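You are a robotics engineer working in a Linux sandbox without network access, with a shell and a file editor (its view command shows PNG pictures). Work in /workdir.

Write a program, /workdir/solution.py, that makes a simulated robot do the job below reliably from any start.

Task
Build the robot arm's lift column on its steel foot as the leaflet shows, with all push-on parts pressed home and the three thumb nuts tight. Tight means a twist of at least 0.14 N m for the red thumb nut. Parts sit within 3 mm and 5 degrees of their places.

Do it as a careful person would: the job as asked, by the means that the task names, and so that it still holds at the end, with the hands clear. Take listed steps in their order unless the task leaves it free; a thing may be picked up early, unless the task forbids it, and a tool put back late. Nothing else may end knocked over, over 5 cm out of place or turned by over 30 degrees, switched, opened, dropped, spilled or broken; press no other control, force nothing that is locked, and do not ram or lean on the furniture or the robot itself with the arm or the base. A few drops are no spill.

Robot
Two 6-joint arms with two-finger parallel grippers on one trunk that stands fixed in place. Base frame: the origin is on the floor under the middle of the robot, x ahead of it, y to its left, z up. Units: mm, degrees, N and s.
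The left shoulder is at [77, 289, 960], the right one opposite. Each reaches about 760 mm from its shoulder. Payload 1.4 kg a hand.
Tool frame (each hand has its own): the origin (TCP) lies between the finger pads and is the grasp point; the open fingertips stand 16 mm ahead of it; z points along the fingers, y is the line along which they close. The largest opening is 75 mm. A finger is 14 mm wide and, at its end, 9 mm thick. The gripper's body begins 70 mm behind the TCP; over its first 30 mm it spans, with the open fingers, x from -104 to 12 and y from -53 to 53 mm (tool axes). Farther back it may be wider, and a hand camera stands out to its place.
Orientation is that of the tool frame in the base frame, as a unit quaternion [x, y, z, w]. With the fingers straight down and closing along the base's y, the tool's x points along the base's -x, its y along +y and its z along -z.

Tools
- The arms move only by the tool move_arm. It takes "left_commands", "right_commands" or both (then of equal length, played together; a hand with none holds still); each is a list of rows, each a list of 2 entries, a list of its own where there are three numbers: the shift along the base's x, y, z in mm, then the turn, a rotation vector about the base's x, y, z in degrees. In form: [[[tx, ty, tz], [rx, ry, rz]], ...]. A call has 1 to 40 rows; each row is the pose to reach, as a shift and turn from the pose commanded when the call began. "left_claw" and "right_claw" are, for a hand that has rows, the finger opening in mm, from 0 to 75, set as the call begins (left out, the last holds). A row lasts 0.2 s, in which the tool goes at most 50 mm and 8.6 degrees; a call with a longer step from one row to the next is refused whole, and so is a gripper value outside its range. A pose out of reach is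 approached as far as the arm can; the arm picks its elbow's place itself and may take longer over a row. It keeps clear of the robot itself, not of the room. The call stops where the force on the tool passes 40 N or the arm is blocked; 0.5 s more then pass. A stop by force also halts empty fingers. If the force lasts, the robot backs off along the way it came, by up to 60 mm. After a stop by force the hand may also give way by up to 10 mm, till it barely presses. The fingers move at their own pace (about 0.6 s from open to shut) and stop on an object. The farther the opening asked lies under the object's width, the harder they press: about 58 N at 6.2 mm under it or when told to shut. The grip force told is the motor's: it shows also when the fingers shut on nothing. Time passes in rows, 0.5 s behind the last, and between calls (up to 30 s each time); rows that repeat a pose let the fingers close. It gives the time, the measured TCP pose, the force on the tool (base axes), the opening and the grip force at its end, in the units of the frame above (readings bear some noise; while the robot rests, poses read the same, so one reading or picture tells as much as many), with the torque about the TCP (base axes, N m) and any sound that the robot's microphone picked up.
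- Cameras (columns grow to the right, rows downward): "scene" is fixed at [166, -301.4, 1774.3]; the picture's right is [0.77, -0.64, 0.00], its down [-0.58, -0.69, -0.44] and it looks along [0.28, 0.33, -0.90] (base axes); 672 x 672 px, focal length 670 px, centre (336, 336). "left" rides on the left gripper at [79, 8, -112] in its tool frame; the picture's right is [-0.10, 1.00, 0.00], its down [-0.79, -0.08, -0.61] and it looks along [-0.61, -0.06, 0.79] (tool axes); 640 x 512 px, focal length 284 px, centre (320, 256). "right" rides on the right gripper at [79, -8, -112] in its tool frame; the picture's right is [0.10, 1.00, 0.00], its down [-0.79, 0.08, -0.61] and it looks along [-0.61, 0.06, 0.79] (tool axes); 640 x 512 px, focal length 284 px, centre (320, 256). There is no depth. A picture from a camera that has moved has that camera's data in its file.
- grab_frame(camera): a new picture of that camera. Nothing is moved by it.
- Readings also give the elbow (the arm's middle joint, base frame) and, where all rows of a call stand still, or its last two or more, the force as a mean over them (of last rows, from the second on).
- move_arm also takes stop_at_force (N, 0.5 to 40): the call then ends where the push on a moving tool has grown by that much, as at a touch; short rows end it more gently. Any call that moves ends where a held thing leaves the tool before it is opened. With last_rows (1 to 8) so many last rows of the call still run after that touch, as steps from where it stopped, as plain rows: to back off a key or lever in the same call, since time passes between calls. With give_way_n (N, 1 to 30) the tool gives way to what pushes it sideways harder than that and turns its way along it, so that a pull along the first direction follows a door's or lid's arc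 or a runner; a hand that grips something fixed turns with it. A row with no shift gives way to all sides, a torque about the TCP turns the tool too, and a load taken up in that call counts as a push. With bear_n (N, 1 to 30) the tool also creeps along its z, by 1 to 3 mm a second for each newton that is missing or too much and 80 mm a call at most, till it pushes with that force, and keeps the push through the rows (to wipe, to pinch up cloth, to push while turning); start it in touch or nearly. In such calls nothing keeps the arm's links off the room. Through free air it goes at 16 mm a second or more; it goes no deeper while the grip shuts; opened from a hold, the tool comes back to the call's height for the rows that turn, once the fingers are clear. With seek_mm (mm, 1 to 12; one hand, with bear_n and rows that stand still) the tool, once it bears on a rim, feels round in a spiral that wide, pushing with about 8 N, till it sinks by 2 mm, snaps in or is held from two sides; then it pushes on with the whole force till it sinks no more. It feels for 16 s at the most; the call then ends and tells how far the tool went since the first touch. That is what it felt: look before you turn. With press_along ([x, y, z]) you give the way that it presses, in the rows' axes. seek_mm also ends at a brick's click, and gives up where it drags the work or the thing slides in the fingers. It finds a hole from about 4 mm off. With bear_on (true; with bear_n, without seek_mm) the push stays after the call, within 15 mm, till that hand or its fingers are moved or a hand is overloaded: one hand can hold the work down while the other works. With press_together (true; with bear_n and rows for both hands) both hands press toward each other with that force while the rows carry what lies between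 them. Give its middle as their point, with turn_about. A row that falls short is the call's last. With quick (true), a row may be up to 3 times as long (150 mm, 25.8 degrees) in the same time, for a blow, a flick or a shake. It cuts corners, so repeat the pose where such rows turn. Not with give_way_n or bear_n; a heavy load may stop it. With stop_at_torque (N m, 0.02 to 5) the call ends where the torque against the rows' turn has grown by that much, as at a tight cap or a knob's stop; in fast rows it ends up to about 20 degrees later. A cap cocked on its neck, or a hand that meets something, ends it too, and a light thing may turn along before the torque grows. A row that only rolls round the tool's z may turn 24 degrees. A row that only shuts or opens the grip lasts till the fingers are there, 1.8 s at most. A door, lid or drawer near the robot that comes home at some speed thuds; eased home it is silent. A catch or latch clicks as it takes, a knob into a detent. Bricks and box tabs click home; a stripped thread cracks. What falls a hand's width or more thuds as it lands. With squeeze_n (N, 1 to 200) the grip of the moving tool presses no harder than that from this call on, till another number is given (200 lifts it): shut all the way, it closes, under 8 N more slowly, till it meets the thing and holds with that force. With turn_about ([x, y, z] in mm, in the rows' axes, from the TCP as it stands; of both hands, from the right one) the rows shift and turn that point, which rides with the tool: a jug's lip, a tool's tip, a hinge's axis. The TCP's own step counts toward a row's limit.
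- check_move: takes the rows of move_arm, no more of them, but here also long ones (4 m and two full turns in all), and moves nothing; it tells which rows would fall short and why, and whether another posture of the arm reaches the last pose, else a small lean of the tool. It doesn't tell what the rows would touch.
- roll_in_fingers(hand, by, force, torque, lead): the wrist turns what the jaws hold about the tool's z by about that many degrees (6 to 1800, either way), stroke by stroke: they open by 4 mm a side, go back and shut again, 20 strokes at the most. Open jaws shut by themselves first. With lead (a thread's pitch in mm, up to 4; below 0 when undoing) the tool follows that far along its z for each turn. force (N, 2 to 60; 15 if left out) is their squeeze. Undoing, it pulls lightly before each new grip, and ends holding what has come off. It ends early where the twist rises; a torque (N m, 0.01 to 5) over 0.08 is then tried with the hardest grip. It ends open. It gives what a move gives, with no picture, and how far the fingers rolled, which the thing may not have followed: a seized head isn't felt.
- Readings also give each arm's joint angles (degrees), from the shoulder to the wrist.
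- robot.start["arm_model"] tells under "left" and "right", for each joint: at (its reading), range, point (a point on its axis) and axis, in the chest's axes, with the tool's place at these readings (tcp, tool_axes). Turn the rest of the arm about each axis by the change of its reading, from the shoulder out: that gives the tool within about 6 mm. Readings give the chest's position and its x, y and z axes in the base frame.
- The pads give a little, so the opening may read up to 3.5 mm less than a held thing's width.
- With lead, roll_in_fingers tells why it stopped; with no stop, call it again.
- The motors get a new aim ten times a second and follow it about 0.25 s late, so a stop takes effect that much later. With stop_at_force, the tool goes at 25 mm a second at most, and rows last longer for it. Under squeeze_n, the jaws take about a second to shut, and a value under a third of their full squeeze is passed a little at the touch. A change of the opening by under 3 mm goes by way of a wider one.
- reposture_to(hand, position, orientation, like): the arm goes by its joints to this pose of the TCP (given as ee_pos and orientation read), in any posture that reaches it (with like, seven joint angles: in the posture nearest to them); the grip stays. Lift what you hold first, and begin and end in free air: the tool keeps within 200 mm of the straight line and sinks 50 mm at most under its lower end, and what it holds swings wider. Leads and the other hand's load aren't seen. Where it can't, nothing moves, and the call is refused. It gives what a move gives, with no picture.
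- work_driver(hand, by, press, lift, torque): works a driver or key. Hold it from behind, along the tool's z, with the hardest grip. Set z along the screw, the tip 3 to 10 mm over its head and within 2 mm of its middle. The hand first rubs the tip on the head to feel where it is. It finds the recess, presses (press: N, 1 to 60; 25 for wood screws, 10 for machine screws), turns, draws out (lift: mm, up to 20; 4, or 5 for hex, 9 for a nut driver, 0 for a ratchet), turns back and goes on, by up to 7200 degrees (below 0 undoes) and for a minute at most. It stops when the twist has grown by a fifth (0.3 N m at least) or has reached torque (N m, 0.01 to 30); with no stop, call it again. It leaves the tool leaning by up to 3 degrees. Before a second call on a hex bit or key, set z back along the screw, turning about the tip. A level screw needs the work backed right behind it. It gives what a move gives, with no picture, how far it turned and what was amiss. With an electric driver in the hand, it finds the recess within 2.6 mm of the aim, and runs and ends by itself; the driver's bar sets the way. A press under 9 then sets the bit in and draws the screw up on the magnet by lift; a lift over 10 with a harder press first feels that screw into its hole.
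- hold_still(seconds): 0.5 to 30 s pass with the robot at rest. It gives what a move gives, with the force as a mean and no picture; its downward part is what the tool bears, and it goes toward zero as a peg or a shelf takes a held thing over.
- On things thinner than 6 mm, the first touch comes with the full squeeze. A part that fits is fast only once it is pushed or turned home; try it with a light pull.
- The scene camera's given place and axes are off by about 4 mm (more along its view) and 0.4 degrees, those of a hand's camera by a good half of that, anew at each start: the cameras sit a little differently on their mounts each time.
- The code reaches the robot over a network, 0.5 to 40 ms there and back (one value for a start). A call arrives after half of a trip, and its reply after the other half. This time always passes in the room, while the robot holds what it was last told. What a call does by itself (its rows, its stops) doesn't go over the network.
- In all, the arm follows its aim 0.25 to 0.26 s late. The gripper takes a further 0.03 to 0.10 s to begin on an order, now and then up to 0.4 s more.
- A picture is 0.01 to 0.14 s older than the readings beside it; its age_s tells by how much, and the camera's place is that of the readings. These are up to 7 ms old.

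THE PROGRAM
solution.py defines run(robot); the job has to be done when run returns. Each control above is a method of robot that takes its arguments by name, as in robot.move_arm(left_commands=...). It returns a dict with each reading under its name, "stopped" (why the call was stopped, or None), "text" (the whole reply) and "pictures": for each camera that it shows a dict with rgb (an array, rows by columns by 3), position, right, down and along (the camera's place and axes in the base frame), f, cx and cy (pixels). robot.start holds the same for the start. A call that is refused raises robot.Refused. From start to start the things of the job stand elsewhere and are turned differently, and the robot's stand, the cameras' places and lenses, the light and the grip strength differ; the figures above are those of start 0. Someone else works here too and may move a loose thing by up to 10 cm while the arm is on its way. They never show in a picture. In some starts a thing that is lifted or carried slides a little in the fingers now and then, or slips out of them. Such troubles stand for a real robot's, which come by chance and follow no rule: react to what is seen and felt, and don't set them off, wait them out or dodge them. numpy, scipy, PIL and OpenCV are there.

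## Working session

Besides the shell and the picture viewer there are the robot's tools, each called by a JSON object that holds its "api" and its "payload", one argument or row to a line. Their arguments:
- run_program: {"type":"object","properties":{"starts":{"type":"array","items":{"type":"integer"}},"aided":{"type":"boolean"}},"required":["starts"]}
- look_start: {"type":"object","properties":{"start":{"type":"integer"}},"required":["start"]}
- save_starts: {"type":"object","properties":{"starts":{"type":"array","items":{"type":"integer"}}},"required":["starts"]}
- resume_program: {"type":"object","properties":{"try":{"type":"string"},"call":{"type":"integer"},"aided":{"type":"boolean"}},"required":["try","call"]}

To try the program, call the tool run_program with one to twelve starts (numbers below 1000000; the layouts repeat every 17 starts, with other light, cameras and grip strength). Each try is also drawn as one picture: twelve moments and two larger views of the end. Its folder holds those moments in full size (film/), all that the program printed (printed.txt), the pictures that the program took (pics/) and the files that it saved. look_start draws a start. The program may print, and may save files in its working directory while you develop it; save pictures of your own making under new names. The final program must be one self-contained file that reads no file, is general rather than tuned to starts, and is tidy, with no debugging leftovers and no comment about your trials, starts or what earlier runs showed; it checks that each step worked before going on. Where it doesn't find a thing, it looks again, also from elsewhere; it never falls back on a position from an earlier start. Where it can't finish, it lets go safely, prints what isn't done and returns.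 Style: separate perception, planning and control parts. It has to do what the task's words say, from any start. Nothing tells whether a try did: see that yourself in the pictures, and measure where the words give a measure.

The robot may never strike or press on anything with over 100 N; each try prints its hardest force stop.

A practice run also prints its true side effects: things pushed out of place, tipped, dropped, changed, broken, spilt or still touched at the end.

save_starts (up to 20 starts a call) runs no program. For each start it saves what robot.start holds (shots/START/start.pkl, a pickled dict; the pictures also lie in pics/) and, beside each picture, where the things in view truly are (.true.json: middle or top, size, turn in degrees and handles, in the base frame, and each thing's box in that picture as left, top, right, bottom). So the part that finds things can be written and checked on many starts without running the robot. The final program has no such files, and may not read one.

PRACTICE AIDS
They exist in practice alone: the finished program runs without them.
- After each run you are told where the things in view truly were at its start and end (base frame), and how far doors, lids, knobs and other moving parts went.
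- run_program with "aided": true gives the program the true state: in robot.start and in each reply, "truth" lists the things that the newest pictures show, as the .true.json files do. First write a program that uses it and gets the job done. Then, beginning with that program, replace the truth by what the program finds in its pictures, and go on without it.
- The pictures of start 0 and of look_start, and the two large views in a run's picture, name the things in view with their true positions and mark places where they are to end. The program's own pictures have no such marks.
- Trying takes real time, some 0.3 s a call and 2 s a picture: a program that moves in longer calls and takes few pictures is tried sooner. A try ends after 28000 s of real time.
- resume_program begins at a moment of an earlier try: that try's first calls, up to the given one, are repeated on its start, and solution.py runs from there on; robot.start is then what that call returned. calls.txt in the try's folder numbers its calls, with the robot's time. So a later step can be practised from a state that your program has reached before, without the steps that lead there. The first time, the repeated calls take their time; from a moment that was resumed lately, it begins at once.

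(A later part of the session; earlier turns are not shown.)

```bash
cd /workdir; cat src/40_view* src/43_find*
```

```text
# ======================================================================================
# Perception: pictures, and fitting shapes to their edges
# ======================================================================================

# Ranges of hue (degrees), saturation and brightness.
COLOURS = {"red": (-15, 17, 0.27, 1, 0.09, 1), "orange": (17, 36, 0.5, 1, 0.3, 1), "brass": (32, 56, 0.45, 1, 0.25, 1),
           "yellow": (38, 70, 0.32, 1, 0.42, 1), "blue": (198, 234, 0.38, 1, 0.15, 1), "purple": (245, 300, 0.28, 1, 0.2, 1),
           "black": (-30, 330, 0, 0.27, 0, 0.33), "grey": (-30, 330, 0, 0.19, 0.24, 1), "white": (-30, 330, 0, 0.2, 0.66, 1),
           "green": (100, 180, 0.17, 1, 0.08, 1)}


class View:
    """A picture with the pose of its camera. blockers are (shape, pose, growth) of what hides things."""

    def __init__(self, picture, camera, blockers=()):
        self.rgb, self.focal = picture["rgb"], picture["f"]
        self.centre = np.array([picture["cx"], picture["cy"]]) - 0.5
        self.camera, self.blockers = camera, list(blockers)
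        self.sightings = []

    def set_tool(self, tool):
        """Places a hand camera's view by the pose of its tool."""
        self.tool, self.camera = tool, tool @ self.arm.mount()
        self.blockers[:1] = [(hand_shape(self.opening), tool, 1.2)]

    @cached_property
    def smooth(self):
        return cv2.GaussianBlur(self.rgb.astype(np.float32), (0, 0), 0.6)

    @cached_property
    def edge_maps(self):
        """How clearly each pixel lies on an edge, for each of 8 directions of its normal."""
        gx, gy = cv2.Sobel(self.smooth, -1, 1, 0), cv2.Sobel(self.smooth, -1, 0, 1)
        scale = (self.smooth.mean(2) + 60) * 0.8
        slopes = [np.linalg.norm(gx * np.cos(a) + gy * np.sin(a), axis=2) / scale for a in np.arange(8) * np.pi / 8]
        return np.array([cv2.GaussianBlur(np.clip(slopes[k] - slopes[k - 4], 0, 1) * 255, (0, 0), 1.0)
                         for k in range(8)]).astype(np.uint8)

    @cached_property
    def colours(self):
        """For each colour, how far each pixel has it."""
        hsv = cv2.cvtColor(self.smooth / 255, cv2.COLOR_RGB2HSV)
        hsv[..., 0] = (hsv[..., 0] + 30) % 360 - 30
        hsv[hsv[..., 2] < 0.09, 1] = 0
        shares = {name: cv2.GaussianBlur(cv2.inRange(hsv, limits[::2], tuple(np.add(limits[1::2], 1e-3))), (3, 3), 0.7)
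                  for name, limits in COLOURS.items()}
        return shares | {f"not {name}": 255 - shares[name] for name in ("green", "red")}

    @cached_property
    def clear(self):
        """255 where the hand itself isn't in the picture."""
        mask = np.full(self.rgb.shape[:2], 255, np.uint8)
        for hull in finger_hulls(self.opening) + [PALM]:
            cv2.fillConvexPoly(mask, cv2.convexHull(self.project(hull, self.tool).astype(np.int32)), 0)
        return cv2.erode(mask, np.ones((9, 9)))

    def fade(self):
        """Frees the memory of the picture; the sightings stay."""
        for name in ("rgb", "smooth", "edge_maps", "colours", "clear"):
            self.__dict__.pop(name, None)

    def coarseness(self, T):
        """About how many mm a pixel covers of something that lies at T."""
        sight = self.camera[:3, 3] - T[:3, 3]
        distance = np.linalg.norm(sight)
        return distance / self.focal / np.sqrt(max(sight[2] / distance, 0.05))

    def project(self, points, T=np.eye(4)):
        seen = apply(inv(self.camera) @ T, points)
        return seen[..., :2] / seen[..., 2:].clip(1) * self.focal + self.centre

    def inside(self, pixels):
        return ((pixels > 3) & (pixels < np.array(self.rgb.shape[1::-1]) - 4)).all(-1)

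    def lookup(self, image, pixels, *channel):
        u, v = np.moveaxis(np.round(pixels).astype(int), -1, 0)
        return image[(*channel, v.clip(0, self.rgb.shape[0] - 1), u.clip(0, self.rgb.shape[1] - 1))]

    def shows(self, points, others=()):
        """Which of these base-frame points are in the picture and hidden by nothing."""
        eye = self.camera[:3, 3]
        seen = self.inside(self.project(points)) & ((points - eye) @ self.camera[:3, 2] > 20)
        rays = points - eye
        lengths = np.linalg.norm(rays, axis=1)
        for shape, T, grow in [*self.blockers, *others]:
            middle, radius = shape.ball
            middle = T[:3, :3] @ middle + T[:3, 3] - eye
            along = np.minimum(rays @ middle / lengths, lengths)
            near = seen & (middle @ middle - 2 * along * (rays @ middle) / lengths + along ** 2 < radius ** 2)
            if near.any():
                seen[near] = ~shape.hides((eye - T[:3, 3]) @ T[:3, :3], (points[near] - T[:3, 3]) @ T[:3, :3], grow)
        return seen

    def outline(self, bodies, T, others=()):
        """The visible edges of bodies, given as (shape, pose in T): their points in T's frame,
        their pixels and their normals in the picture."""
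        points, tangents = [], []
        for shape, local in bodies:
            p, t = shape.edges(apply(inv(T @ local), [self.camera[:3, 3]])[0])
            points.append(apply(local, p))
            tangents.append(t @ local[:3, :3].T)
        points, tangents = np.vstack(points), np.vstack(tangents)
        seen = self.shows(apply(T, points), [(shape, T @ local, -0.12) for shape, local in bodies] + list(others))
        pixels = self.project(points[seen], T)
        along = self.project(points[seen] + 0.1 * tangents[seen], T) - pixels
        along /= np.linalg.norm(along, axis=1)[:, None] + 1e-12
        return points[seen], pixels, along[:, ::-1] * [1, -1]

    def edges_near(self, pixels, normals, reach):
        """For each pixel, how far along its normal the likeliest edge lies, and how clear that is."""
        if not len(pixels):
            return np.zeros(0), np.zeros(0)
        steps = np.arange(-reach - 1, reach + 1.01, 0.5)
        places = pixels[:, None] + steps[:, None] * normals[:, None]
        along = normals[:, None, ::-1] * [1, -1]
        colours = sum(cv2.remap(self.smooth, (places + k * along).astype(np.float32), None, cv2.INTER_LINEAR,
                                borderMode=cv2.BORDER_REPLICATE) for k in (-1, 0, 1)) / 3
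        slope = 100 * np.linalg.norm(colours[:, 2:] - colours[:, :-2], axis=2) / (colours[:, 1:-1].mean(2) + 60)
        peak = (slope[:, 1:-1] >= slope[:, :-2]) & (slope[:, 1:-1] > slope[:, 2:])
        merit = peak * np.sqrt(slope[:, 1:-1]) * np.exp(-0.5 * (steps[2:-2] / (0.7 * reach)) ** 2)
        best, rows = merit.argmax(1), np.arange(len(pixels))
        before, at, after = (slope[rows, best + k] for k in range(3))
        offset = steps[best + 2] + 0.25 * (before - after) / np.minimum(before - 2 * at + after, -1e-6)
        clearness = (merit.max(1) > 0) * np.clip((at - 2.2) / 7, 0, 1)
        return np.where(clearness > 0, offset, 0), clearness

    def leverage(self, T, points, normals):
        """Pixels that each edge point moves along its normal for each nudge of T."""
        local = inv(self.camera) @ T
        seen = apply(local, points)
        pull = self.focal / seen[:, 2:] * np.c_[normals, -(normals * seen[:, :2]).sum(1) / seen[:, 2]]
        pull = pull @ local[:3, :3]
        return np.c_[pull, np.radians(np.cross(points, pull))]


# quality: the share of the expected edges that were found; information: inverse covariance of a nudge.
Fit = namedtuple("Fit", "pose quality edges information")
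EDGE_NOISE = 0.8


def alone(shape):
    return [(shape, np.eye(4))]


def fit(views, bodies, start, spread, prior=None, others=(), reaches=(4, 3, 3, 2, 2, 1.5), pivot=np.eye(4), near=1e4):
    """The pose near start at which the edges of bodies best match the views, given that it lies
    within about spread (a nudge at pivot) of prior. Edges within near of the pivot count most."""
    T, prior = start @ pivot, (start if prior is None else prior) @ pivot
    bodies = [(shape, inv(pivot) @ local) for shape, local in bodies]
    stiffness = np.diag(1 / np.asarray(spread, float) ** 2)
    for reach in reaches:
        rows = []
        for view in views:
            points, pixels, normals = view.outline(bodies, T, others)
            rows.append(np.c_[view.leverage(T, points, normals), *view.edges_near(pixels, normals, reach),
                              1 + (points ** 2).sum(1) / near ** 2])
        rows = np.vstack(rows)
        J, (offset, clearness, remoteness) = rows[:, :6], rows[:, 6:].T
        step, drift = np.zeros(6), gap(T, prior)
        for _ in range(4):
            weight = clearness / (1 + ((offset - J @ step) / (0.3 * reach)) ** 2) / EDGE_NOISE ** 2 / remoteness
            information = J.T @ (weight[:, None] * J)
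            step = np.linalg.solve(information + stiffness, J.T @ (weight * offset) + stiffness @ drift)
        T = nudge(T, step)
    found = (clearness * (abs(offset - J @ step) < 0.8)).sum()
    return Fit(T @ inv(pivot), found / max(len(rows), 20), len(rows), information)


def edge_scores(view, bodies, T, guesses, others=(), most=250):
    """How well the outline that bodies have at T matches the picture at each of the guessed poses."""
    points, _, normals = view.outline(bodies, T, others)
    if len(points) < 8:
        return np.zeros(len(guesses))
    thin = slice(None, None, len(points) // most + 1)
    channel = np.round(np.arctan2(normals[thin, 1], normals[thin, 0]) * 8 / np.pi).astype(int) % 8
    return view.lookup(view.edge_maps, view.project(points[thin], guesses), channel).mean(1) / 255


def camera_pose(picture):
    U, _, V = np.linalg.svd(np.stack([picture["right"], picture["down"], picture["along"]], 1))
    return pose(picture["position"], U @ V)


def swing_search(view, bodies, T, angle, others=()):
    """T swung about the camera, by up to angle, to where its outline matches best."""
    steps = np.arange(-angle, angle + 0.01, 0.4)
    guesses = view.camera @ pose(R=turn(grid(steps, steps, steps[len(steps) // 2 % 3::3]))) @ inv(view.camera) @ T
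    return guesses[edge_scores(view, bodies, T, guesses, others, 150).argmax()]


def fit_mount(picture, mount, opening):
    """The true pose of a hand's camera in the tool frame, from the outline of the open fingers."""
    view, hand = View(picture, np.eye(4)), hand_shape(opening)
    points = apply(inv(mount), hand.points)
    outline = Shape(hulls=[PALM - [0, 0, 1000]])
    outline.points, outline.tangents = points, hand.tangents @ mount[:3, :3]
    result = fit([view], alone(outline), np.eye(4), [1.5, 1.5, 3, 0.15, 0.15, 0.15], reaches=(9, 8, 6, 4, 4, 3, 2, 1.5))
    return mount @ inv(result.pose), result.quality
# ======================================================================================
# Perception: finding things, and calibrating the arms by them
# ======================================================================================

@dataclass(eq=False)
class Thing:
    """Something that lies on the table. For a round one, the yaw of its pose means nothing."""
    kind: Kind
    pose: np.ndarray
    quality: float = 1
    relays: int = 0
    seen: list = field(default_factory=list)


SURE, LIKELY = 0.76, 0.45


def colour_scores(view, kind, T, guesses, others=()):
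    """How far the picture has a kind's colours on it and not round it, at each of the guessed poses."""
    def shares(colour, spots):
        spots = spots[view.shows(apply(T, spots), [(kind.shape, T, -1.0), *others])]
        return view.lookup(view.colours[colour], view.project(spots, guesses)) / 255

    on = [share.mean(1) for share in map(shares, kind.spots, kind.spots.values()) if share.size] or [np.zeros(len(guesses))]
    around = shares(next(iter(kind.spots)), kind.halo)
    return (np.mean(on, 0) + np.min(on, 0)) / 2 * (1 - 0.6 * around.sum(1) / max(around.shape[1], 4))


def search(view, kind, T, shifts, yaws=(0,), others=()):
    """Of the poses made from T by these base-frame shifts and own yaws, the likeliest, with its score."""
    best = (-1, T)
    for yaw in yaws:
        turned = T @ hinge(2, yaw)
        guesses = pose(shifts) @ turned
        scores = (edge_scores(view, alone(kind.shape), turned, guesses, others, 120)
                  + 0.6 * colour_scores(view, kind, turned, guesses, others))
        best = max(best, (scores.max(), guesses[scores.argmax()]), key=lambda pair: pair[0])
    return best


def locate(view, kind, T, reach, turn_reach=0, others=()):
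    """Fits a thing that lies within reach of T, turned by up to turn_reach. The fit's quality
    counts edges and colours alike."""
    pixel = np.linalg.norm(view.camera[:3, 3] - T[:3, 3]) / view.focal
    turn_reach = min(turn_reach, 180 / kind.symmetry) if kind.symmetry else 0
    for step in (max(2.5 * pixel, kind.radius / 12), 1.2 * pixel)[int(reach < 12 * pixel and turn_reach < 20):]:
        turn_step = np.clip(2 * np.degrees(step / kind.radius), 2, 15)
        steps = np.arange(-int(reach / step), int(reach / step) + 1) * step
        yaws = np.arange(-int(turn_reach / turn_step), int(turn_reach / turn_step) + 1) * turn_step
        T = search(view, kind, T, grid(steps, steps, [0]), yaws, others)[1]
        reach, turn_reach = 1.5 * step, turn_step * bool(kind.symmetry)
    level = hinge(2, yaw_of(T), (*T[:2, 3], TABLE + kind.rest))
    spread = [4, 4, 0.5 + kind.lean / 8, kind.lean, kind.lean, 6 if kind.symmetry else 1e-3]
    result = fit([view], alone(kind.shape), T, spread, level, others, (3, 2, 2, 1.5))
    colour = colour_scores(view, kind, result.pose, result.pose[None], others)[0]
    return result._replace(quality=np.sqrt(result.quality * colour))


def showing(views, kind, T, others=()):
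    """The views that show most of a thing, the best first."""
    points = apply(T, kind.shape.points[::len(kind.shape.points) // 30 + 1])
    views = [view for view in views if view.shows(points, others).mean() > 0.75]
    return sorted(views, key=lambda view: view.coarseness(T))


SWEEP_CORNER, SWEEP_SIZE, SWEEP_CELL = np.array([140, -540]), (380, 540), 2.0
SWEEP_PLACES = (SWEEP_CORNER + grid(*map(np.arange, SWEEP_SIZE)) * SWEEP_CELL).reshape(*SWEEP_SIZE, 2)


def top_down(views, colour, height):
    """A map of how far the views agree on a colour at this height above the table."""
    plane = np.array([[0, SWEEP_CELL, SWEEP_CORNER[0]], [SWEEP_CELL, 0, SWEEP_CORNER[1]], [0, 0, TABLE + height], [0, 0, 1]])
    total, cover = np.zeros((2, *SWEEP_SIZE), np.float32)
    for view in views:
        lens = np.array([[view.focal, 0, view.centre[0]], [0, view.focal, view.centre[1]], [0, 0, 1]])
        mapping, eye = lens @ inv(view.camera)[:3] @ plane, view.camera[:3, 3]
        depth = mapping[2, 0] * np.arange(SWEEP_SIZE[1]) + mapping[2, 1] * np.arange(SWEEP_SIZE[0])[:, None] + mapping[2, 2]
        has, clear = (cv2.warpPerspective(image, mapping, SWEEP_SIZE[::-1], flags=cv2.INTER_LINEAR | cv2.WARP_INVERSE_MAP)
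                      for image in (view.colours[colour], view.clear))
        shadow = eye[0] + (PLATFORM_EDGE - eye[0]) * (eye[2] - TABLE) / max(eye[2] - PLATFORM_TOP, 1)
        weight = clear / 255 * (depth > 30) * (SWEEP_PLACES[..., 0] > shadow) * (300 / depth.clip(200)) ** 3
        total += weight * has / 255
        cover += weight
    return total / (cover + 0.05)


def find_mat(views):
    """The corners (least and greatest x and y) of the work mat."""
    green = cv2.morphologyEx(np.uint8(top_down(views, "green", 0) > 0.4), cv2.MORPH_OPEN, np.ones((5, 5)))
    _, labels, stats, _ = cv2.connectedComponentsWithStats(green)
    places = SWEEP_PLACES[labels == 1 + stats[1:, cv2.CC_STAT_AREA].argmax()]
    return np.percentile(places, (0.1, 99.9), axis=0)


def find_surroundings(views, mat):
    """The leaflet that leans at the back of the mat, and the space beyond the mat, as bodies."""
    width = int(LEAFLET_WIDTH / SWEEP_CELL)
    green = top_down(views, "green", 0)
    paper, front = cv2.blur(top_down(views, "grey", 0) - green, (width, 11)), cv2.blur(green, (width, 5))
    edge = SWEEP_PLACES[np.unravel_index((np.roll(paper, -5, 0) + np.roll(front, 3, 0)).argmax(), SWEEP_SIZE)]
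    (_, right), (far, left) = mat
    beyond = [box(max(far, edge[0] + 110) + 15, 1200, -900, 900, 0, 900)]
    for distance, height in ((55, 50), (125, 240)):
        beyond += [box(150, 1200, -900, right - distance, 0, height), box(150, 1200, left + distance, 900, 0, height)]
    return [(LEAFLET, pose([*edge, TABLE])), (Shape(prisms=beyond), pose((0, 0, TABLE)))]


def colour_peaks(views, kind, count, allowed=1):
    """The places on the table where the views best agree on a patch of a kind's colours."""
    heat = 0
    for colour, spots in kind.spots.items():
        if colour != "not red":
            share = top_down(views, colour, kind.rest + spots[:, 2].max()) * np.float32(allowed)
            size = max(0.8 * np.linalg.norm(spots[:, :2], axis=1).mean(), 7) / SWEEP_CELL
            share = cv2.GaussianBlur(share, (0, 0), size)
            xx, yy, xy = (cv2.Sobel(share, -1, *order, scale=size ** 2 / 4) for order in ((2, 0), (0, 2), (1, 1)))
            heat += (-(xx + yy) / 2 - np.hypot((xx - yy) / 2, xy)) * (np.float32(allowed) > 0)
    cells = np.argwhere((heat == cv2.dilate(heat, np.ones((13, 13)))) & (heat > 0.01))
    return [pose([*SWEEP_PLACES[tuple(cell)], TABLE + kind.rest]) for cell in cells[np.argsort(-heat[tuple(cells.T)])[:count]]]


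def plug_scores(views, T, others):
    """For each quarter turn of the motor at T, how likely the views make it that its plug is there."""
    scores = []
    for turned in T @ hinge(2, np.arange(4) * 90):
        points, shares = apply(turned, MOTOR_PLUG), [(0.4, 2)]
        for view in views:
            seen = view.project(points[view.shows(points, [(MOTOR.shape, turned, -0.3), *others])])
            shares += [(share / 255, view.coarseness(T) ** -2) for share in view.lookup(view.colours["grey"], seen)]
        scores.append(np.average(np.array(shares)[:, 0], weights=np.array(shares)[:, 1]))
    return np.array(scores)


def recognise(views, kind, T, others):
    """A thing of this kind near T, as the views that show it best have it; or None."""
    thing, qualities, views = Thing(kind, T), [], showing(views, kind, T, others)
    for view in views[:4]:
        result = locate(view, kind, thing.pose, *((10, 8) if thing.seen else (8 + kind.radius / 3, 180)), others)
        if kind in (CARRIAGE, PLATE) and not thing.seen and LIKELY - 0.1 < result.quality < 0.8:
            turned = [locate(view, kind, result.pose @ hinge(2, yaw), 12, 8, others) for yaw in (90, 180, 270)]
            result = max(result, *turned, key=lambda other: other.quality)
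        qualities.append(result.quality)
        if result.quality > LIKELY:
            thing.pose = thing.pose if thing.seen else result.pose
            thing.seen.append((view, result.pose))
        if len(qualities) > 1 and (max(qualities) < LIKELY - 0.1 or sorted(qualities)[-2] > SURE):
            break
    if not thing.seen:
        return None
    thing.quality = np.mean(sorted(qualities + [LIKELY])[-2:])
    if kind is MOTOR:
        scores = plug_scores(views, thing.pose, others)
        quarter = hinge(2, 90 * scores.argmax())
        thing.pose, thing.seen = thing.pose @ quarter, [(view, T @ quarter) for view, T in thing.seen]
        thing.quality = min(thing.quality, LIKELY + 0.05 + np.ptp(np.sort(scores)[-2:]) * 0.7)
    return thing


def beside(mat, places):
    return np.linalg.norm(places - places.clip(*mat), axis=-1)


def open_ground(known, mat):
    """A map of how likely each place of the table is to hold a thing that isn't known yet."""
    return (Terrain(known).levels[3][cell_of(SWEEP_PLACES)] < TABLE + 3) * np.clip(1.3 - beside(mat, SWEEP_PLACES) / 60, 0.2, 1)


def detect(views, wanted, known, mat):
    """Finds things on the table, given how many of each kind are wanted and the bodies that are known."""
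    others, finds = [(shape, T, 1.0) for shape, T in known + [(PLATFORM, np.eye(4))]], []
    ground, allowed = Terrain(known), open_ground(known, mat)
    for kind in sorted(wanted, key=lambda kind: "not green" in kind.spots):
        for thing in (thing for thing in finds if "not green" in kind.spots and thing.quality > SURE):
            allowed[np.linalg.norm(SWEEP_PLACES - thing.pose[:2, 3], axis=2) < 0.8 * thing.kind.radius + 6] = 0
        for T in colour_peaks(views, kind, wanted[kind] + (4 if len(wanted) > 3 else 9), allowed):
            if sum(thing.quality > SURE and thing.kind is kind for thing in finds) < wanted[kind] + (kind is NUT):
                thing = recognise(views, kind, T, others)
                if thing and ground.room(apply(raised(thing.pose, 9), kind.shape.surface * [0.8, 0.8, 0])[None], 0)[0] >= 0:
                    finds.append(thing)
    for bearing in [thing for thing in finds if thing.kind is BEARING and thing.quality > 0.55]:
        finds = [thing for thing in finds if thing.kind is not NUT or np.linalg.norm(gap(thing.pose, bearing.pose)[:2]) > 10]
    finds.sort(key=lambda thing: -thing.quality)
    places = np.array([thing.pose[:2, 3] for thing in finds]).reshape(-1, 2)
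    slots = [kind for kind, count in wanted.items() for _ in range(count)]
    merit, choice = np.zeros((len(slots), len(finds))), {}
    for thing, place in zip(finds, places):
        first = np.argmax(np.linalg.norm(places - place, axis=1) < max(17, 0.8 * thing.kind.radius))
        for slot in (slot for slot, kind in enumerate(slots) if kind is thing.kind and (slot, first) not in choice):
            merit[slot, first], choice[slot, first] = thing.quality - LIKELY - 0.25 * (beside(mat, place) > 30), thing
    detect.finds = finds  #dev
    return [choice[pair] for pair in zip(*linear_sum_assignment(merit.clip(0), maximize=True)) if merit[pair] > 0]


def match_foot(view, T, angle, bodies=alone(FOOT)):
    """Fits the foot, with what is built on it, in a view whose pose may be off by so many degrees."""
    start = swing_search(view, bodies, T, angle)
    return fit([view], bodies, start, [30, 30, 30, 10, 10, 10], reaches=(8, 6, 4, 4, 3, 2, 2, 1.5))


def spot_foot(view):
    """The best fit of the foot anywhere in a view."""
    fits = []
    for T in colour_peaks([view], STAND, 3):
        steps = np.arange(-48, 49, 6)
        score, T = search(view, STAND, T, grid(steps, steps, [0]), np.arange(0, 180, 6))
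        if score > 0.4:
            fits += [match_foot(view, T @ hinge(2, yaw), 2) for yaw in (0, 90, 180, 270)]
    return max(fits, key=lambda result: result.quality * (result.edges > 200), default=None)


def sight(view, thing, seen):
    """Notes where a view shows a thing, for the calibration."""
    marks = np.array([(0, 0, min(0.7 * thing.kind.height, 25))])
    if thing.kind is STAND:
        marks = np.vstack([grid((-80, 0, 80), (-65, 75), [7]), on_rods(75), on_rods(180)])
    pixels = view.project(marks, seen)
    view.sightings.append((thing, marks[view.inside(pixels)], pixels[view.inside(pixels)]))


def calibrate(arms, views):
    """Fits the errors of both arms, and the places of the things, to all sightings."""
    things = list({thing: 0 for view in views for thing, *_ in view.sightings})
    n, shifts = len(ARM_ERROR_SPREAD), pose(np.eye(3)[:2] * 0.1)
    stiffness = 1 / np.r_[ARM_ERROR_SPREAD, ARM_ERROR_SPREAD, np.tile([30, 30, 10], len(things))] ** 2
    for tolerance in (30, 5, 2, 1.5):
        normal = np.diag(stiffness)
        pull = -stiffness * np.r_[arms[0].errors, arms[1].errors, np.zeros(3 * len(things))]
        for view in (view for view in views if view.sightings):
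            errors = view.arm.errors + 0.1 * np.eye(n + 1, n)
            cameras = view.arm.true_pose(view.joints, view.play, errors) @ view.arm.mount(errors)
            rows, misses, noise = [], [], []
            for thing, marks, pixels in view.sightings:
                moved = np.array([*(shifts @ thing.pose), thing.pose @ hinge(2, 0.1)])
                seen = apply(np.vstack([inv(cameras[-1]) @ moved, inv(cameras) @ thing.pose]), marks)
                seen = (seen[..., :2] / seen[..., 2:] * view.focal + view.centre).reshape(len(seen), -1)
                slopes, row = (seen[:-1] - seen[-1]).T / 0.1, np.zeros((pixels.size, len(stiffness)))
                row[:, 2 * n + 3 * things.index(thing):][:, :3] = slopes[:, :3]
                row[:, n * arms.index(view.arm):][:, :n] = slopes[:, 3:]
                rows.append(row)
                misses.append(pixels.ravel() - seen[-1])
                noise += [0.3 * (1 + (misses[-1] ** 2).mean() / tolerance ** 2) ** 2] * pixels.size
            rows = np.vstack(rows)
            wobble = rows[:, n * arms.index(view.arm):][:, :6] * 0.08
            weighted = np.linalg.solve(np.diag(noise) + wobble @ wobble.T, rows).T
            normal += weighted @ rows
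            pull += weighted @ np.concatenate(misses)
        step = np.linalg.solve(normal, pull)
        for arm, change in zip(arms, step[:2 * n].reshape(2, n)):
            arm.errors = arm.errors + change
        for thing, (x, y, yaw) in zip(things, step[2 * n:].reshape(-1, 3)):
            thing.pose = pose((x, y, 0)) @ thing.pose @ hinge(2, yaw)
    for view in views:
        view.arm.place_view(view)
```

```bash
cd /workdir; cat src/48_* src/49_* src/50_* src/55_* src/58_*
```

```text
class Bench:
    """What is known of the work place: the foot, what is built on it, and what lies around."""

    def __init__(self):
        self.stand = None
        self.built = []
        self.loose = []
        self.fixtures = []
        self.unseen = [(UNSEEN, pose((0, 0, TABLE)))]
        self.mat = None

    @property
    def foot(self):
        return self.stand.pose

    def bodies(self, without=None):
        return ([(shape, self.foot @ local) for shape, local in self.built] + self.fixtures
                + [(thing.kind.shape, thing.pose) for thing in self.loose if thing is not without])

    def blockers(self, without=None):
        return [(shape, T, 0.5) for shape, T in self.bodies(without)]

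    def terrain(self, without=None, points=np.zeros((0, 3))):
        sway = [(SPINDLE_SWAY, thing.pose) for thing in self.loose if thing.kind is SPINDLE and thing is not without]
        return Terrain(self.bodies(without) + sway + self.unseen, points)

    def free_spots(self, thing):
        """Places on the mat where a thing would be clear of all else."""
        radius = thing.kind.radius
        spots = grid(*(np.arange(low + radius + 8, high - radius - 8, 24) for low, high in self.mat.T), [TABLE])
        spots = np.vstack([spots, [*thing.pose[:2, 3], TABLE]])
        disc = np.vstack([ring_points(r, 0.5, int(r) + 1) for r in np.arange(radius, 0, -8)])
        return spots[self.terrain(thing).room(spots[:, None] + disc, 0) >= 13]
def anchor(view, bench, place, others=()):
    """Corrects a view's pose by the column's edges, above all by those near a place. Returns the fit's quality."""
    pivot = pose(apply(inv(bench.foot), [place])[0])
    start = swing_search(view, bench.built, bench.foot, 2, others)
    result = fit([view], bench.built, start, [3, 3, 3, 0.6, 0.6, 0.6], bench.foot, others, pivot=pivot, near=70)
    if result.quality > 0.3:
        view.set_tool(bench.foot @ inv(result.pose) @ view.tool)
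    return result.quality


def squared_up(place, planned, point):
    """A part's pose in the tool frame once the pads have centred a point of it and set it square to them."""
    R = turn(turn_vector(place[:3, :3] @ planned[:3, :3].T) * [0, 1, 0]) @ planned[:3, :3]
    return pose(apply(place, [point])[0] * [1, 0, 1] - R @ point, R)


SLIDES = np.insert(grid(np.arange(-8, 8.1), [0], np.arange(-8, 8.1), [0], np.arange(-16, 17, 4)), 5, 0, axis=1)


def fit_held(views, bench, kind, gripped, swivel):
    """The fit of a held part, given its pose in the tool frame as it was gripped, and whether it has
    slid since. The first view is the holding hand's own; a second tells how far from that the part is.
    Only of a large part do the pictures tell whether it has tipped between the pads."""
    bodies, others, hold = alone(kind.shape), bench.blockers(), inv(gripped)
    expected, pads = views[0].tool @ gripped, hinge(2, yaw_of(hold) + 180, apply(hold, [(0, 0, 10)])[0])

    def match(start, spread):
        spread = np.array([*spread, swivel if kind.symmetry else 1e-3])
        result = fit(views[:1], bodies, start, spread, None, others, (7, 5, 4, 3, 2, 1.5), pads)
        if len(views) > 1:
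            ray, steps = result.pose[:3, 3] - views[0].camera[:3, 3], np.arange(-7, 7.1, 0.5)
            guesses = pose(steps[:, None] * ray / np.linalg.norm(ray)) @ result.pose
            scores = edge_scores(views[1], bodies, result.pose, guesses, others) * (1 - steps ** 2 / 200)
            result = fit(views, bodies, guesses[scores.argmax()], spread, start, others, (3, 2, 2, 1.5), pads)
        return result

    firm = match(expected, (1.5, 0.8, 2, 0.4, 0.7))
    large = max(kind.radius, kind.height) > 33
    slides = SLIDES[large | (SLIDES[:, 4] == 0)]
    guesses = nudge(expected @ pads, slides) @ inv(pads)
    scores = sum(edge_scores(view, bodies, firm.pose, guesses, others, 150) for view in views)
    scores *= 1 - (slides ** 2 / [900, 1, 900, 1, 3000, 1]).sum(1)
    slid = match(guesses[scores.argmax()], (2, 0.8, 2, 0.4, 3 if large else 0.7))
    log("held", firm.quality, gap(expected @ pads, firm.pose @ pads), "slid", slid.quality, gap(expected @ pads, slid.pose @ pads))  #dev
    return (slid, True) if slid.quality > firm.quality + 0.07 else (firm, False)


def height_on_column(views, bench, kind, goal):
    """How far above its goal a part is seen, and how surely."""
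    others, bodies, best = bench.blockers(), alone(kind.shape), (-1, 0)
    for start in np.arange(4, kind.entry + 10, 10):
        heights = start + np.arange(-5, 5, 0.7)
        T, guesses = raised(goal, start), raised(goal, heights)
        scores = sum(edge_scores(view, bodies, T, guesses, others) + 0.6 * colour_scores(view, kind, T, guesses, others)
                     for view in views)
        best = max(best, (scores.max(), heights[scores.argmax()]))
    spread = [1, 1, 2, 1, 1, 1.5 if kind.symmetry else 1e-3]
    result = fit(views, bodies, raised(goal, best[1]), spread, others=others, reaches=(3, 2, 2, 1.5))
    colour = max(colour_scores(view, kind, result.pose, result.pose[None], others)[0] for view in views)
    log("on column", best[1], gap(goal, result.pose), result.quality, colour, result.edges)  #dev
    return result.pose[2, 3] - goal[2, 3], np.sqrt(result.quality * colour)
# ======================================================================================
# Planning: free space and paths
# ======================================================================================

CELL = 2.0
MAP_CORNER, MAP_SIZE = np.array([-100, -800]), (520, 800)
MARGINS = np.array([0, 2, 4, 6, 9, 13, 18, 24])
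ROOMY = 18


def cell_of(points):
    x, y = (((points[..., k] - MAP_CORNER[k]) / CELL + 0.5).astype(np.int32).clip(0, MAP_SIZE[k] - 1) for k in (0, 1))
    return x * MAP_SIZE[1] + y


class Terrain:
    """Height maps of bodies, given as (shape, pose), and of further points, grown by each of the margins."""

    def __init__(self, bodies, points=np.zeros((0, 3))):
        height = np.full(MAP_SIZE, TABLE, np.float32)
        solids = [apply(T, solid) for shape, T in [(PLATFORM_ZONE, np.eye(4)), *bodies] for solid in shape.pieces]
        for corners in sorted(solids, key=lambda corners: corners[:, 2].max()):
            outline = np.round((corners[:, :2] - MAP_CORNER) / CELL * 8).astype(np.int32)[:, ::-1].copy()
            cv2.fillConvexPoly(height, cv2.convexHull(outline), max(corners[:, 2].max(), TABLE), shift=3)
        if len(points):
            tops = np.zeros(MAP_SIZE, np.float32)
            np.maximum.at(tops.ravel(), cell_of(points), points[:, 2].astype(np.float32))
            height = np.maximum(height, cv2.dilate(tops, np.ones((15, 15), np.uint8)))
        self.levels = []
        for margin in MARGINS:
            r = int(np.ceil(margin / CELL))
            near = np.hypot(*np.mgrid[-r:r + 1, -r:r + 1]) <= margin / CELL + 0.3
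            self.levels.append(cv2.dilate(height, near.astype(np.uint8)).ravel())

    def room(self, points, overhead):
        """For each set of points (n, p, 3), the greatest margin that they keep (-1: they collide).
        overhead is the share of the margin that each point must also keep upward."""
        cells, z = cell_of(points), points[..., 2]
        overhead = np.broadcast_to(overhead, z.shape)
        room = np.full(len(points), MARGINS[-1])
        owner = np.broadcast_to(np.arange(len(points))[:, None], z.shape)
        for level, margin, less in zip(self.levels[::-1], MARGINS[::-1], [*MARGINS[-2::-1], -1]):
            hit = z - overhead * margin < level[cells]
            cells, z, overhead, owner = cells[hit], z[hit], overhead[hit], owner[hit]
            room[owner] = less
        return room


def arm_room(terrain, side, q, opening, load=None, at_work=False):
    """The margin that an arm keeps at each of the postures q, with load (points, tool frame) in
    its hand. At work, the finger tips may come right down to what lies under them."""
    q = np.reshape(q, (-1, 6))
    hand = hand_points(side, round(opening))[::1 if at_work else 3]
    load = np.zeros((0, 3)) if load is None else load
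    overhead = np.ones(len(hand) + len(load) + len(WRIST_POINTS) + len(FOREARM_POINTS))
    if at_work:
        overhead[:len(hand) + len(load)] = np.r_[np.clip(-hand[:, 2] / 60, 0, 0.7), np.zeros(len(load))]
    return np.concatenate([terrain.room(arm_points(side, batch, np.vstack([hand, load])), overhead)
                           for batch in np.array_split(q, len(q) // 40 + 1)])


JOINT_TRAVEL = np.array([9.0, 9, 7, 4.5, 3.5, 2.5])


def joint_line(a, b, step=14.0):
    n = int(np.linalg.norm((b - a) * JOINT_TRAVEL) / step) + 1
    return a + np.arange(1, n + 1)[:, None] / n * (b - a)


def find_path(terrain, arm, start, goal, opening, load=None):
    """Postures that lead from start to goal through free air, or None."""
    side, ends = arm.side, np.array([start, goal])
    end_room = arm_room(terrain, side, ends, opening, load)

    def free(q):
        away = np.linalg.norm((q[:, None] - ends) * JOINT_TRAVEL, axis=2)
        needed = np.minimum((end_room * 0.6 + 0.12 * (away - 30).clip(0)).min(1), ROOMY)
        return arm_room(terrain, side, q, opening, load) >= needed

    def joined(a, b):
        way = joint_line(a, b)
        return free(way[len(way) // 2::6]).all() and free(way).all()

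    if joined(start, goal):
        return joint_line(start, goal)
    chance = np.random.default_rng(0)
    trees = [[[start]], [[goal]]]
    for attempt in range(60):
        around = ends[0] + chance.uniform(0, 1, (12, 1)) ** 2 * (ends[1] - ends[0]) if attempt % 2 else \
            ends[1] + chance.uniform(0, 1, (12, 1)) ** 2 * (ends[0] - ends[1])
        places = forward(side, around + chance.normal(0, 4 + attempt / 2, (12, 6)))
        vias, slack = arm.solve(raised(places, chance.uniform(0, 200, 12)))
        vias = vias[slack > 0]
        for via in vias[free(vias)] if len(vias) else ():
            routes = []
            for tree in trees:
                nearest = sorted(tree, key=lambda route: np.linalg.norm((route[-1] - via) * JOINT_TRAVEL))[:2]
                route = next((route + [via] for route in [tree[0], *nearest][:len(tree)] if joined(route[-1], via)), None)
                if route:
                    tree.append(route)
                    routes.append(route)
            if len(routes) == 2:
                route = routes[0] + routes[1][-2::-1]
                return np.vstack([joint_line(a, b) for a, b in zip(route, route[1:])])
    return None


def way_out(terrain, arm, T, opening, widest, load=None):
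    """Postures on a straight line from the tool pose T out to where there is room to travel
    with the widest opening."""
    start = arm.solve(T[None])[0]
    if arm_room(terrain, arm.side, start, widest, load)[0] >= ROOMY:
        return start
    side = np.cross([0, 0, 1], T[:3, 1])
    best = (-np.inf, start)
    for back, across, up in ((0, 0, 1), (0.4, 0, 1), (1, 0, 1), (1, 0, 0.3), (-0.5, 0, 1), (-1, 0, 0.4),
                             (0.4, 0.5, 1), (0.4, -0.5, 1), (1, 0.5, 0.5), (1, -0.5, 0.5)):
        direction = back * side + across * T[:3, 1] + [0, 0, up]
        lengths = np.arange(0, 200, 7.0)
        q, slack = arm.solve(pose(lengths[:, None] * direction / np.linalg.norm(direction)) @ T)
        q = q[:max(1, np.argmax(np.r_[slack, -1] < 0.5))]
        open_air = arm_room(terrain, arm.side, q, widest, load)
        q = q[:np.argmax(open_air.clip(None, ROOMY)) + 1]
        room = arm_room(terrain, arm.side, q, opening, load, at_work=True)
        squeezed = (np.maximum.accumulate(room) - room)[room < 9].sum() + 6 * (room[1:] < 0).sum()
        merit = min(open_air.max(), ROOMY) - 1.5 * squeezed - 0.15 * len(q) - 0.5 * (room < 6).sum()
        if merit > best[0]:
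            best = (merit, q)
        if up == 1 and merit > ROOMY - 2.5:
            break
    return best[1]
# ======================================================================================
# Planning: grasps
# ======================================================================================

TILTS = (-30, -26, -21, -18, -15, -10, -5, 0, 8, 16, 24, 32, 39, 45, 51, 56, 60)
LIFT = 32.0
HOVER = 12.0
PICK_SPARE, RELEASE_SPARE = 18.0, 9.0
BEST_MERIT, RELAY_COST = 17.0, 5.0


# hold: the tool's pose in the part's frame; pick_turn: the turn of that frame that makes it so on
# the table; goal: the part's pose at its seat; drop: how far above that it is let go; stroke: how
# far the hand can turn it there.
Plan = namedtuple("Plan", "merit arm grip tilt hold pick_turn goal drop stroke", defaults=[None] * 6 + [0, 0])


def hold_pose(grip, heading, tilt):
    """The tool's pose in a part's frame, for a grip."""
    T = tool_at((0, 0, 0), heading, tilt)
    pad, *tips = apply(T, [(0, 0, 10), (-6.4, 0, 16), (5.6, 0, 16)])
    return pose(np.subtract(grip.point, [*pad[:2], min(tip[2] for tip in tips)])) @ T


def pick_opening(grip):
    return min(grip.width + PICK_SPARE, OPEN)


def awkwardness(arm, grip, tilt, failed):
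    """What speaks against a hold, given the plans that have failed."""
    alike = sum(plan.arm is arm and plan.grip is grip and abs(plan.tilt - tilt) < 12 for plan in failed)
    return grip.drawback + 0.06 * abs(tilt) + 3 * alike


def turns_of(kind):
    """The turns about its axis that leave a part looking the same."""
    return np.arange(0, 360, 360 / (kind.symmetry or 30))


def rate(terrain, arm, tools, rises, opening):
    """How good each tool pose is for working there and at these heights above it (below 0: not at all)."""
    q, slack = arm.solve(raised(tools[:, None], np.asarray(rises, float)))
    slack, merit = slack.min(1), np.full(len(tools), -99.0)
    for k in np.flatnonzero(slack > 2):
        room = arm_room(terrain, arm.side, q[k, 0], opening, at_work=True)[0]
        if room >= 2:
            room = min(room, arm_room(terrain, arm.side, q[k, 1:], opening, at_work=True).min())
        if room >= 2:
            merit[k] = 20 - 30 / min(room, 13) - 16 / min(slack[k], 16) - 0.012 * np.abs(q[k, 0, 4:]).sum()
    return merit


def holds_of(kind):
    for grip in kind.grips:
        for heading, tilt in product(grip.headings or (0,), TILTS):
            yield grip, tilt, hold_pose(grip, heading, tilt)


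def best_pick(terrain, arm, thing, grip, hold):
    """The best way to take a thing with a given hold: its merit and the turn of the thing's frame."""
    turns = turns_of(thing.kind)
    merit = rate(terrain, arm, thing.pose @ hinge(2, turns) @ hold, (0, 15, LIFT + 8), pick_opening(grip))
    return merit.max(), turns[merit.argmax()]


def best_place(terrain, arm, kind, seat, grip, hold):
    """The best way to bring a part to its seat with a given hold: its merit, the part's pose
    there, how far above that it has to be let go, and how far it can be turned."""
    seats = seat @ hinge(2, turns_of(kind))
    top = kind.entry + HOVER + 3
    if kind.joint == "screws":
        merit = rate(terrain, arm, seats @ hold, (0, top), grip.width + RELEASE_SPARE)
        strokes = turns_of(kind)[3:14]
        merit = np.minimum.accumulate([np.roll(merit, k) for k in range(14)])[3:] - 500 / strokes[:, None]
        length, first = np.unravel_index(merit.argmax(), merit.shape)
        return merit.max(), seats[first], 0, strokes[length]
    best = (-99, seat, 0, 0)
    for drop in kind.drops:
        rises = np.linspace(drop, top, int((top - drop) / 25) + 2)
        merit = rate(terrain, arm, seats @ hold, rises, grip.width + RELEASE_SPARE) - 0.06 * drop
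        if merit.max() > best[0]:
            best = (merit.max(), seats[merit.argmax()], drop, 0)
        if merit.max() > 12:
            break
    return best


def plan_transfer(bench, arms, things, seat, failed):
    """The best plan that brings one of these like things to the seat, or to a place on the table
    from where a second plan can. Returns the plan, the thing and whether it leads to the seat."""
    kind, terrain = things[0].kind, bench.terrain()
    places = []
    for arm, (grip, tilt, hold) in product(arms, holds_of(kind)):
        merit, *place = best_place(terrain, arm, kind, seat, grip, hold)
        if merit > 0:
            places.append(Plan(merit - awkwardness(arm, grip, tilt, failed), arm, grip, tilt, hold, 0, *place))
    places.sort(key=lambda plan: -plan.merit)
    best = (Plan(-50), None, True)
    for thing in things:
        terrain = bench.terrain(without=thing)
        for plan in places:
            if plan.merit + BEST_MERIT <= best[0].merit:
                break
            merit, pick_turn = best_pick(terrain, plan.arm, thing, plan.grip, plan.hold)
            if merit > 0 and plan.merit + merit > best[0].merit:
                best = (plan._replace(merit=plan.merit + merit, pick_turn=pick_turn), thing, True)
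    for thing in things:
        if places and best[0].merit < places[0].merit + BEST_MERIT - RELAY_COST * (1 + 3 * thing.relays):
            relay = plan_relay(bench, arms, thing, places, failed)
            if relay and relay.merit > best[0].merit:
                best = (relay, thing, False)
    return best


def plan_relay(bench, arms, thing, places, failed):
    """A plan that sets a thing down where one of the plans in places can take it, or None."""
    kind, terrain = thing.kind, bench.terrain(without=thing)
    spots = bench.free_spots(thing)
    lying = (pose(spots)[:, None] @ hinge(2, np.arange(0, 360, 20))).reshape(-1, 4, 4)
    way = np.linalg.norm(lying[:, :2, 3] - thing.pose[:2, 3], axis=1)
    picks = []
    for arm, (grip, tilt, hold) in product(arms, holds_of(kind)):
        merit, pick_turn = best_pick(terrain, arm, thing, grip, hold)
        if merit > 0:
            picks.append(Plan(merit - awkwardness(arm, grip, tilt, failed), arm, grip, tilt, hold, pick_turn))
    picks.sort(key=lambda plan: -plan.merit)
    turns, best = hinge(2, turns_of(kind)), None
    for second in places[:8]:
        slack = second.arm.solve(raised((lying @ second.hold)[:, None], np.array([0, LIFT + 8])))[1].min(1)
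        near = [k for k in np.argsort(way - 25 * slack.clip(None, 14))[:150] if slack[k] > 6]
        ratings = rate(terrain, second.arm, lying[near] @ second.hold, (0, 15, LIFT + 8), pick_opening(second.grip))
        for k in np.argsort(-ratings.round(), kind="stable")[:10]:
            for first in picks[:25] if ratings[k] > 8 else ():
                bound = second.merit + min(ratings[k], first.merit) - RELAY_COST
                if best and bound <= best.merit + 0.5:
                    break
                goals = lying[near[k]] @ turns
                merit = rate(terrain, first.arm, goals @ first.hold, (0, 15, LIFT + 8), pick_opening(first.grip))
                total = min(bound, second.merit + merit.max() - RELAY_COST)
                if merit.max() > 0 and (not best or total > best.merit):
                    best = first._replace(merit=total, goal=goals[merit.argmax()])
    return best
# ======================================================================================
# Planning: where to look from
# ======================================================================================

def viewpoint(arm, target, azimuth, elevation, distance, above=12, aside=0):
    """Tool poses whose camera looks at target along azimuth and elevation (downward), and has it
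    about so many degrees above and aside of the picture's middle."""
    T = tool_at((0, 0, 0), azimuth + aside, 52 - elevation + above)
    sight = (hinge(2, azimuth) @ hinge(1, elevation))[..., :3, 0]
    return pose(target - np.asarray(distance)[..., None] * sight - T[..., :3, :3] @ arm.mount()[:3, 3], T[..., :3, :3])


def bearing_from(arm, place):
    way = np.subtract(place[:2], shoulder(arm.side)[:2])
    return np.degrees(np.arctan2(way[1], way[0]))


def overlook(terrain, arm, target, nearest=170, swing=0):
    """The tool pose that gives a near and steep view of target, looking about so many degrees
    aside of the way from the shoulder; or None."""
    options = grid(np.arange(-60, 61, 20), (85, 75, 63, 52, 42, 32), nearest * 1.13 ** np.arange(9), (5, 15, 25))
    turned, elevation, distance, above = options.T
    tools = viewpoint(arm, target, bearing_from(arm, target) + swing + turned, elevation, distance, above)
    cost = distance / np.sin(np.radians(elevation)) * (1 + abs(turned) / 400 + abs(above - 25) / 100)
    q, slack = arm.solve(tools)
    order = [k for k in np.argsort(cost) if slack[k] > 5]
    for batch in np.array_split(order, len(order) // 20 + 1) if order else ():
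        roomy = arm_room(terrain, arm.side, q[batch], OPEN) > ROOMY
        if roomy.any():
            return tools[batch[roomy.argmax()]]
    return None


def vantage(terrain, arm, kind, part, blockers, eye):
    """The tool pose from which an arm's camera best tells how far from eye a part is, or None."""
    target = apply(part, [(0, 0, min(kind.height / 2, 12))])[0]
    depth = (target - eye) / np.linalg.norm(target - eye)
    options = grid(np.arange(-160, 161, 20), (14, 28, 44, 60), (170, 210, 260, 330), (0, 20), (-24, 0, 24))
    tools = viewpoint(arm, target, *options.T)
    q, slack = arm.solve(tools)
    options, tools, q = options[slack > 5], tools[slack > 5], q[slack > 5]
    roomy = arm_room(terrain, arm.side, q, OPEN) >= ROOMY if len(q) else []
    best, tried = (0, None), set()
    for option, T in sorted(zip(options[roomy].tolist(), tools[roomy]), key=lambda pair: (pair[0][2], abs(pair[0][4]))):
        if tuple(option[:2]) not in tried:
            tried.add(tuple(option[:2]))
            view = View(arm.robot.start["pictures"][arm.name], T @ arm.mount(), [(hand_shape(OPEN), T, 3)])
            points, _, normals = view.outline(alone(kind.shape), part, blockers)
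            pull = view.leverage(part, points, normals)[:, :3] @ part[:3, :3].T @ depth
            merit = pull @ pull / (len(pull) + 60)
            if merit > best[0] and len(pull) > 12:
                best = (merit, T)
    log("vantage", best[0], len(tried))  #dev
    return best[1]
```

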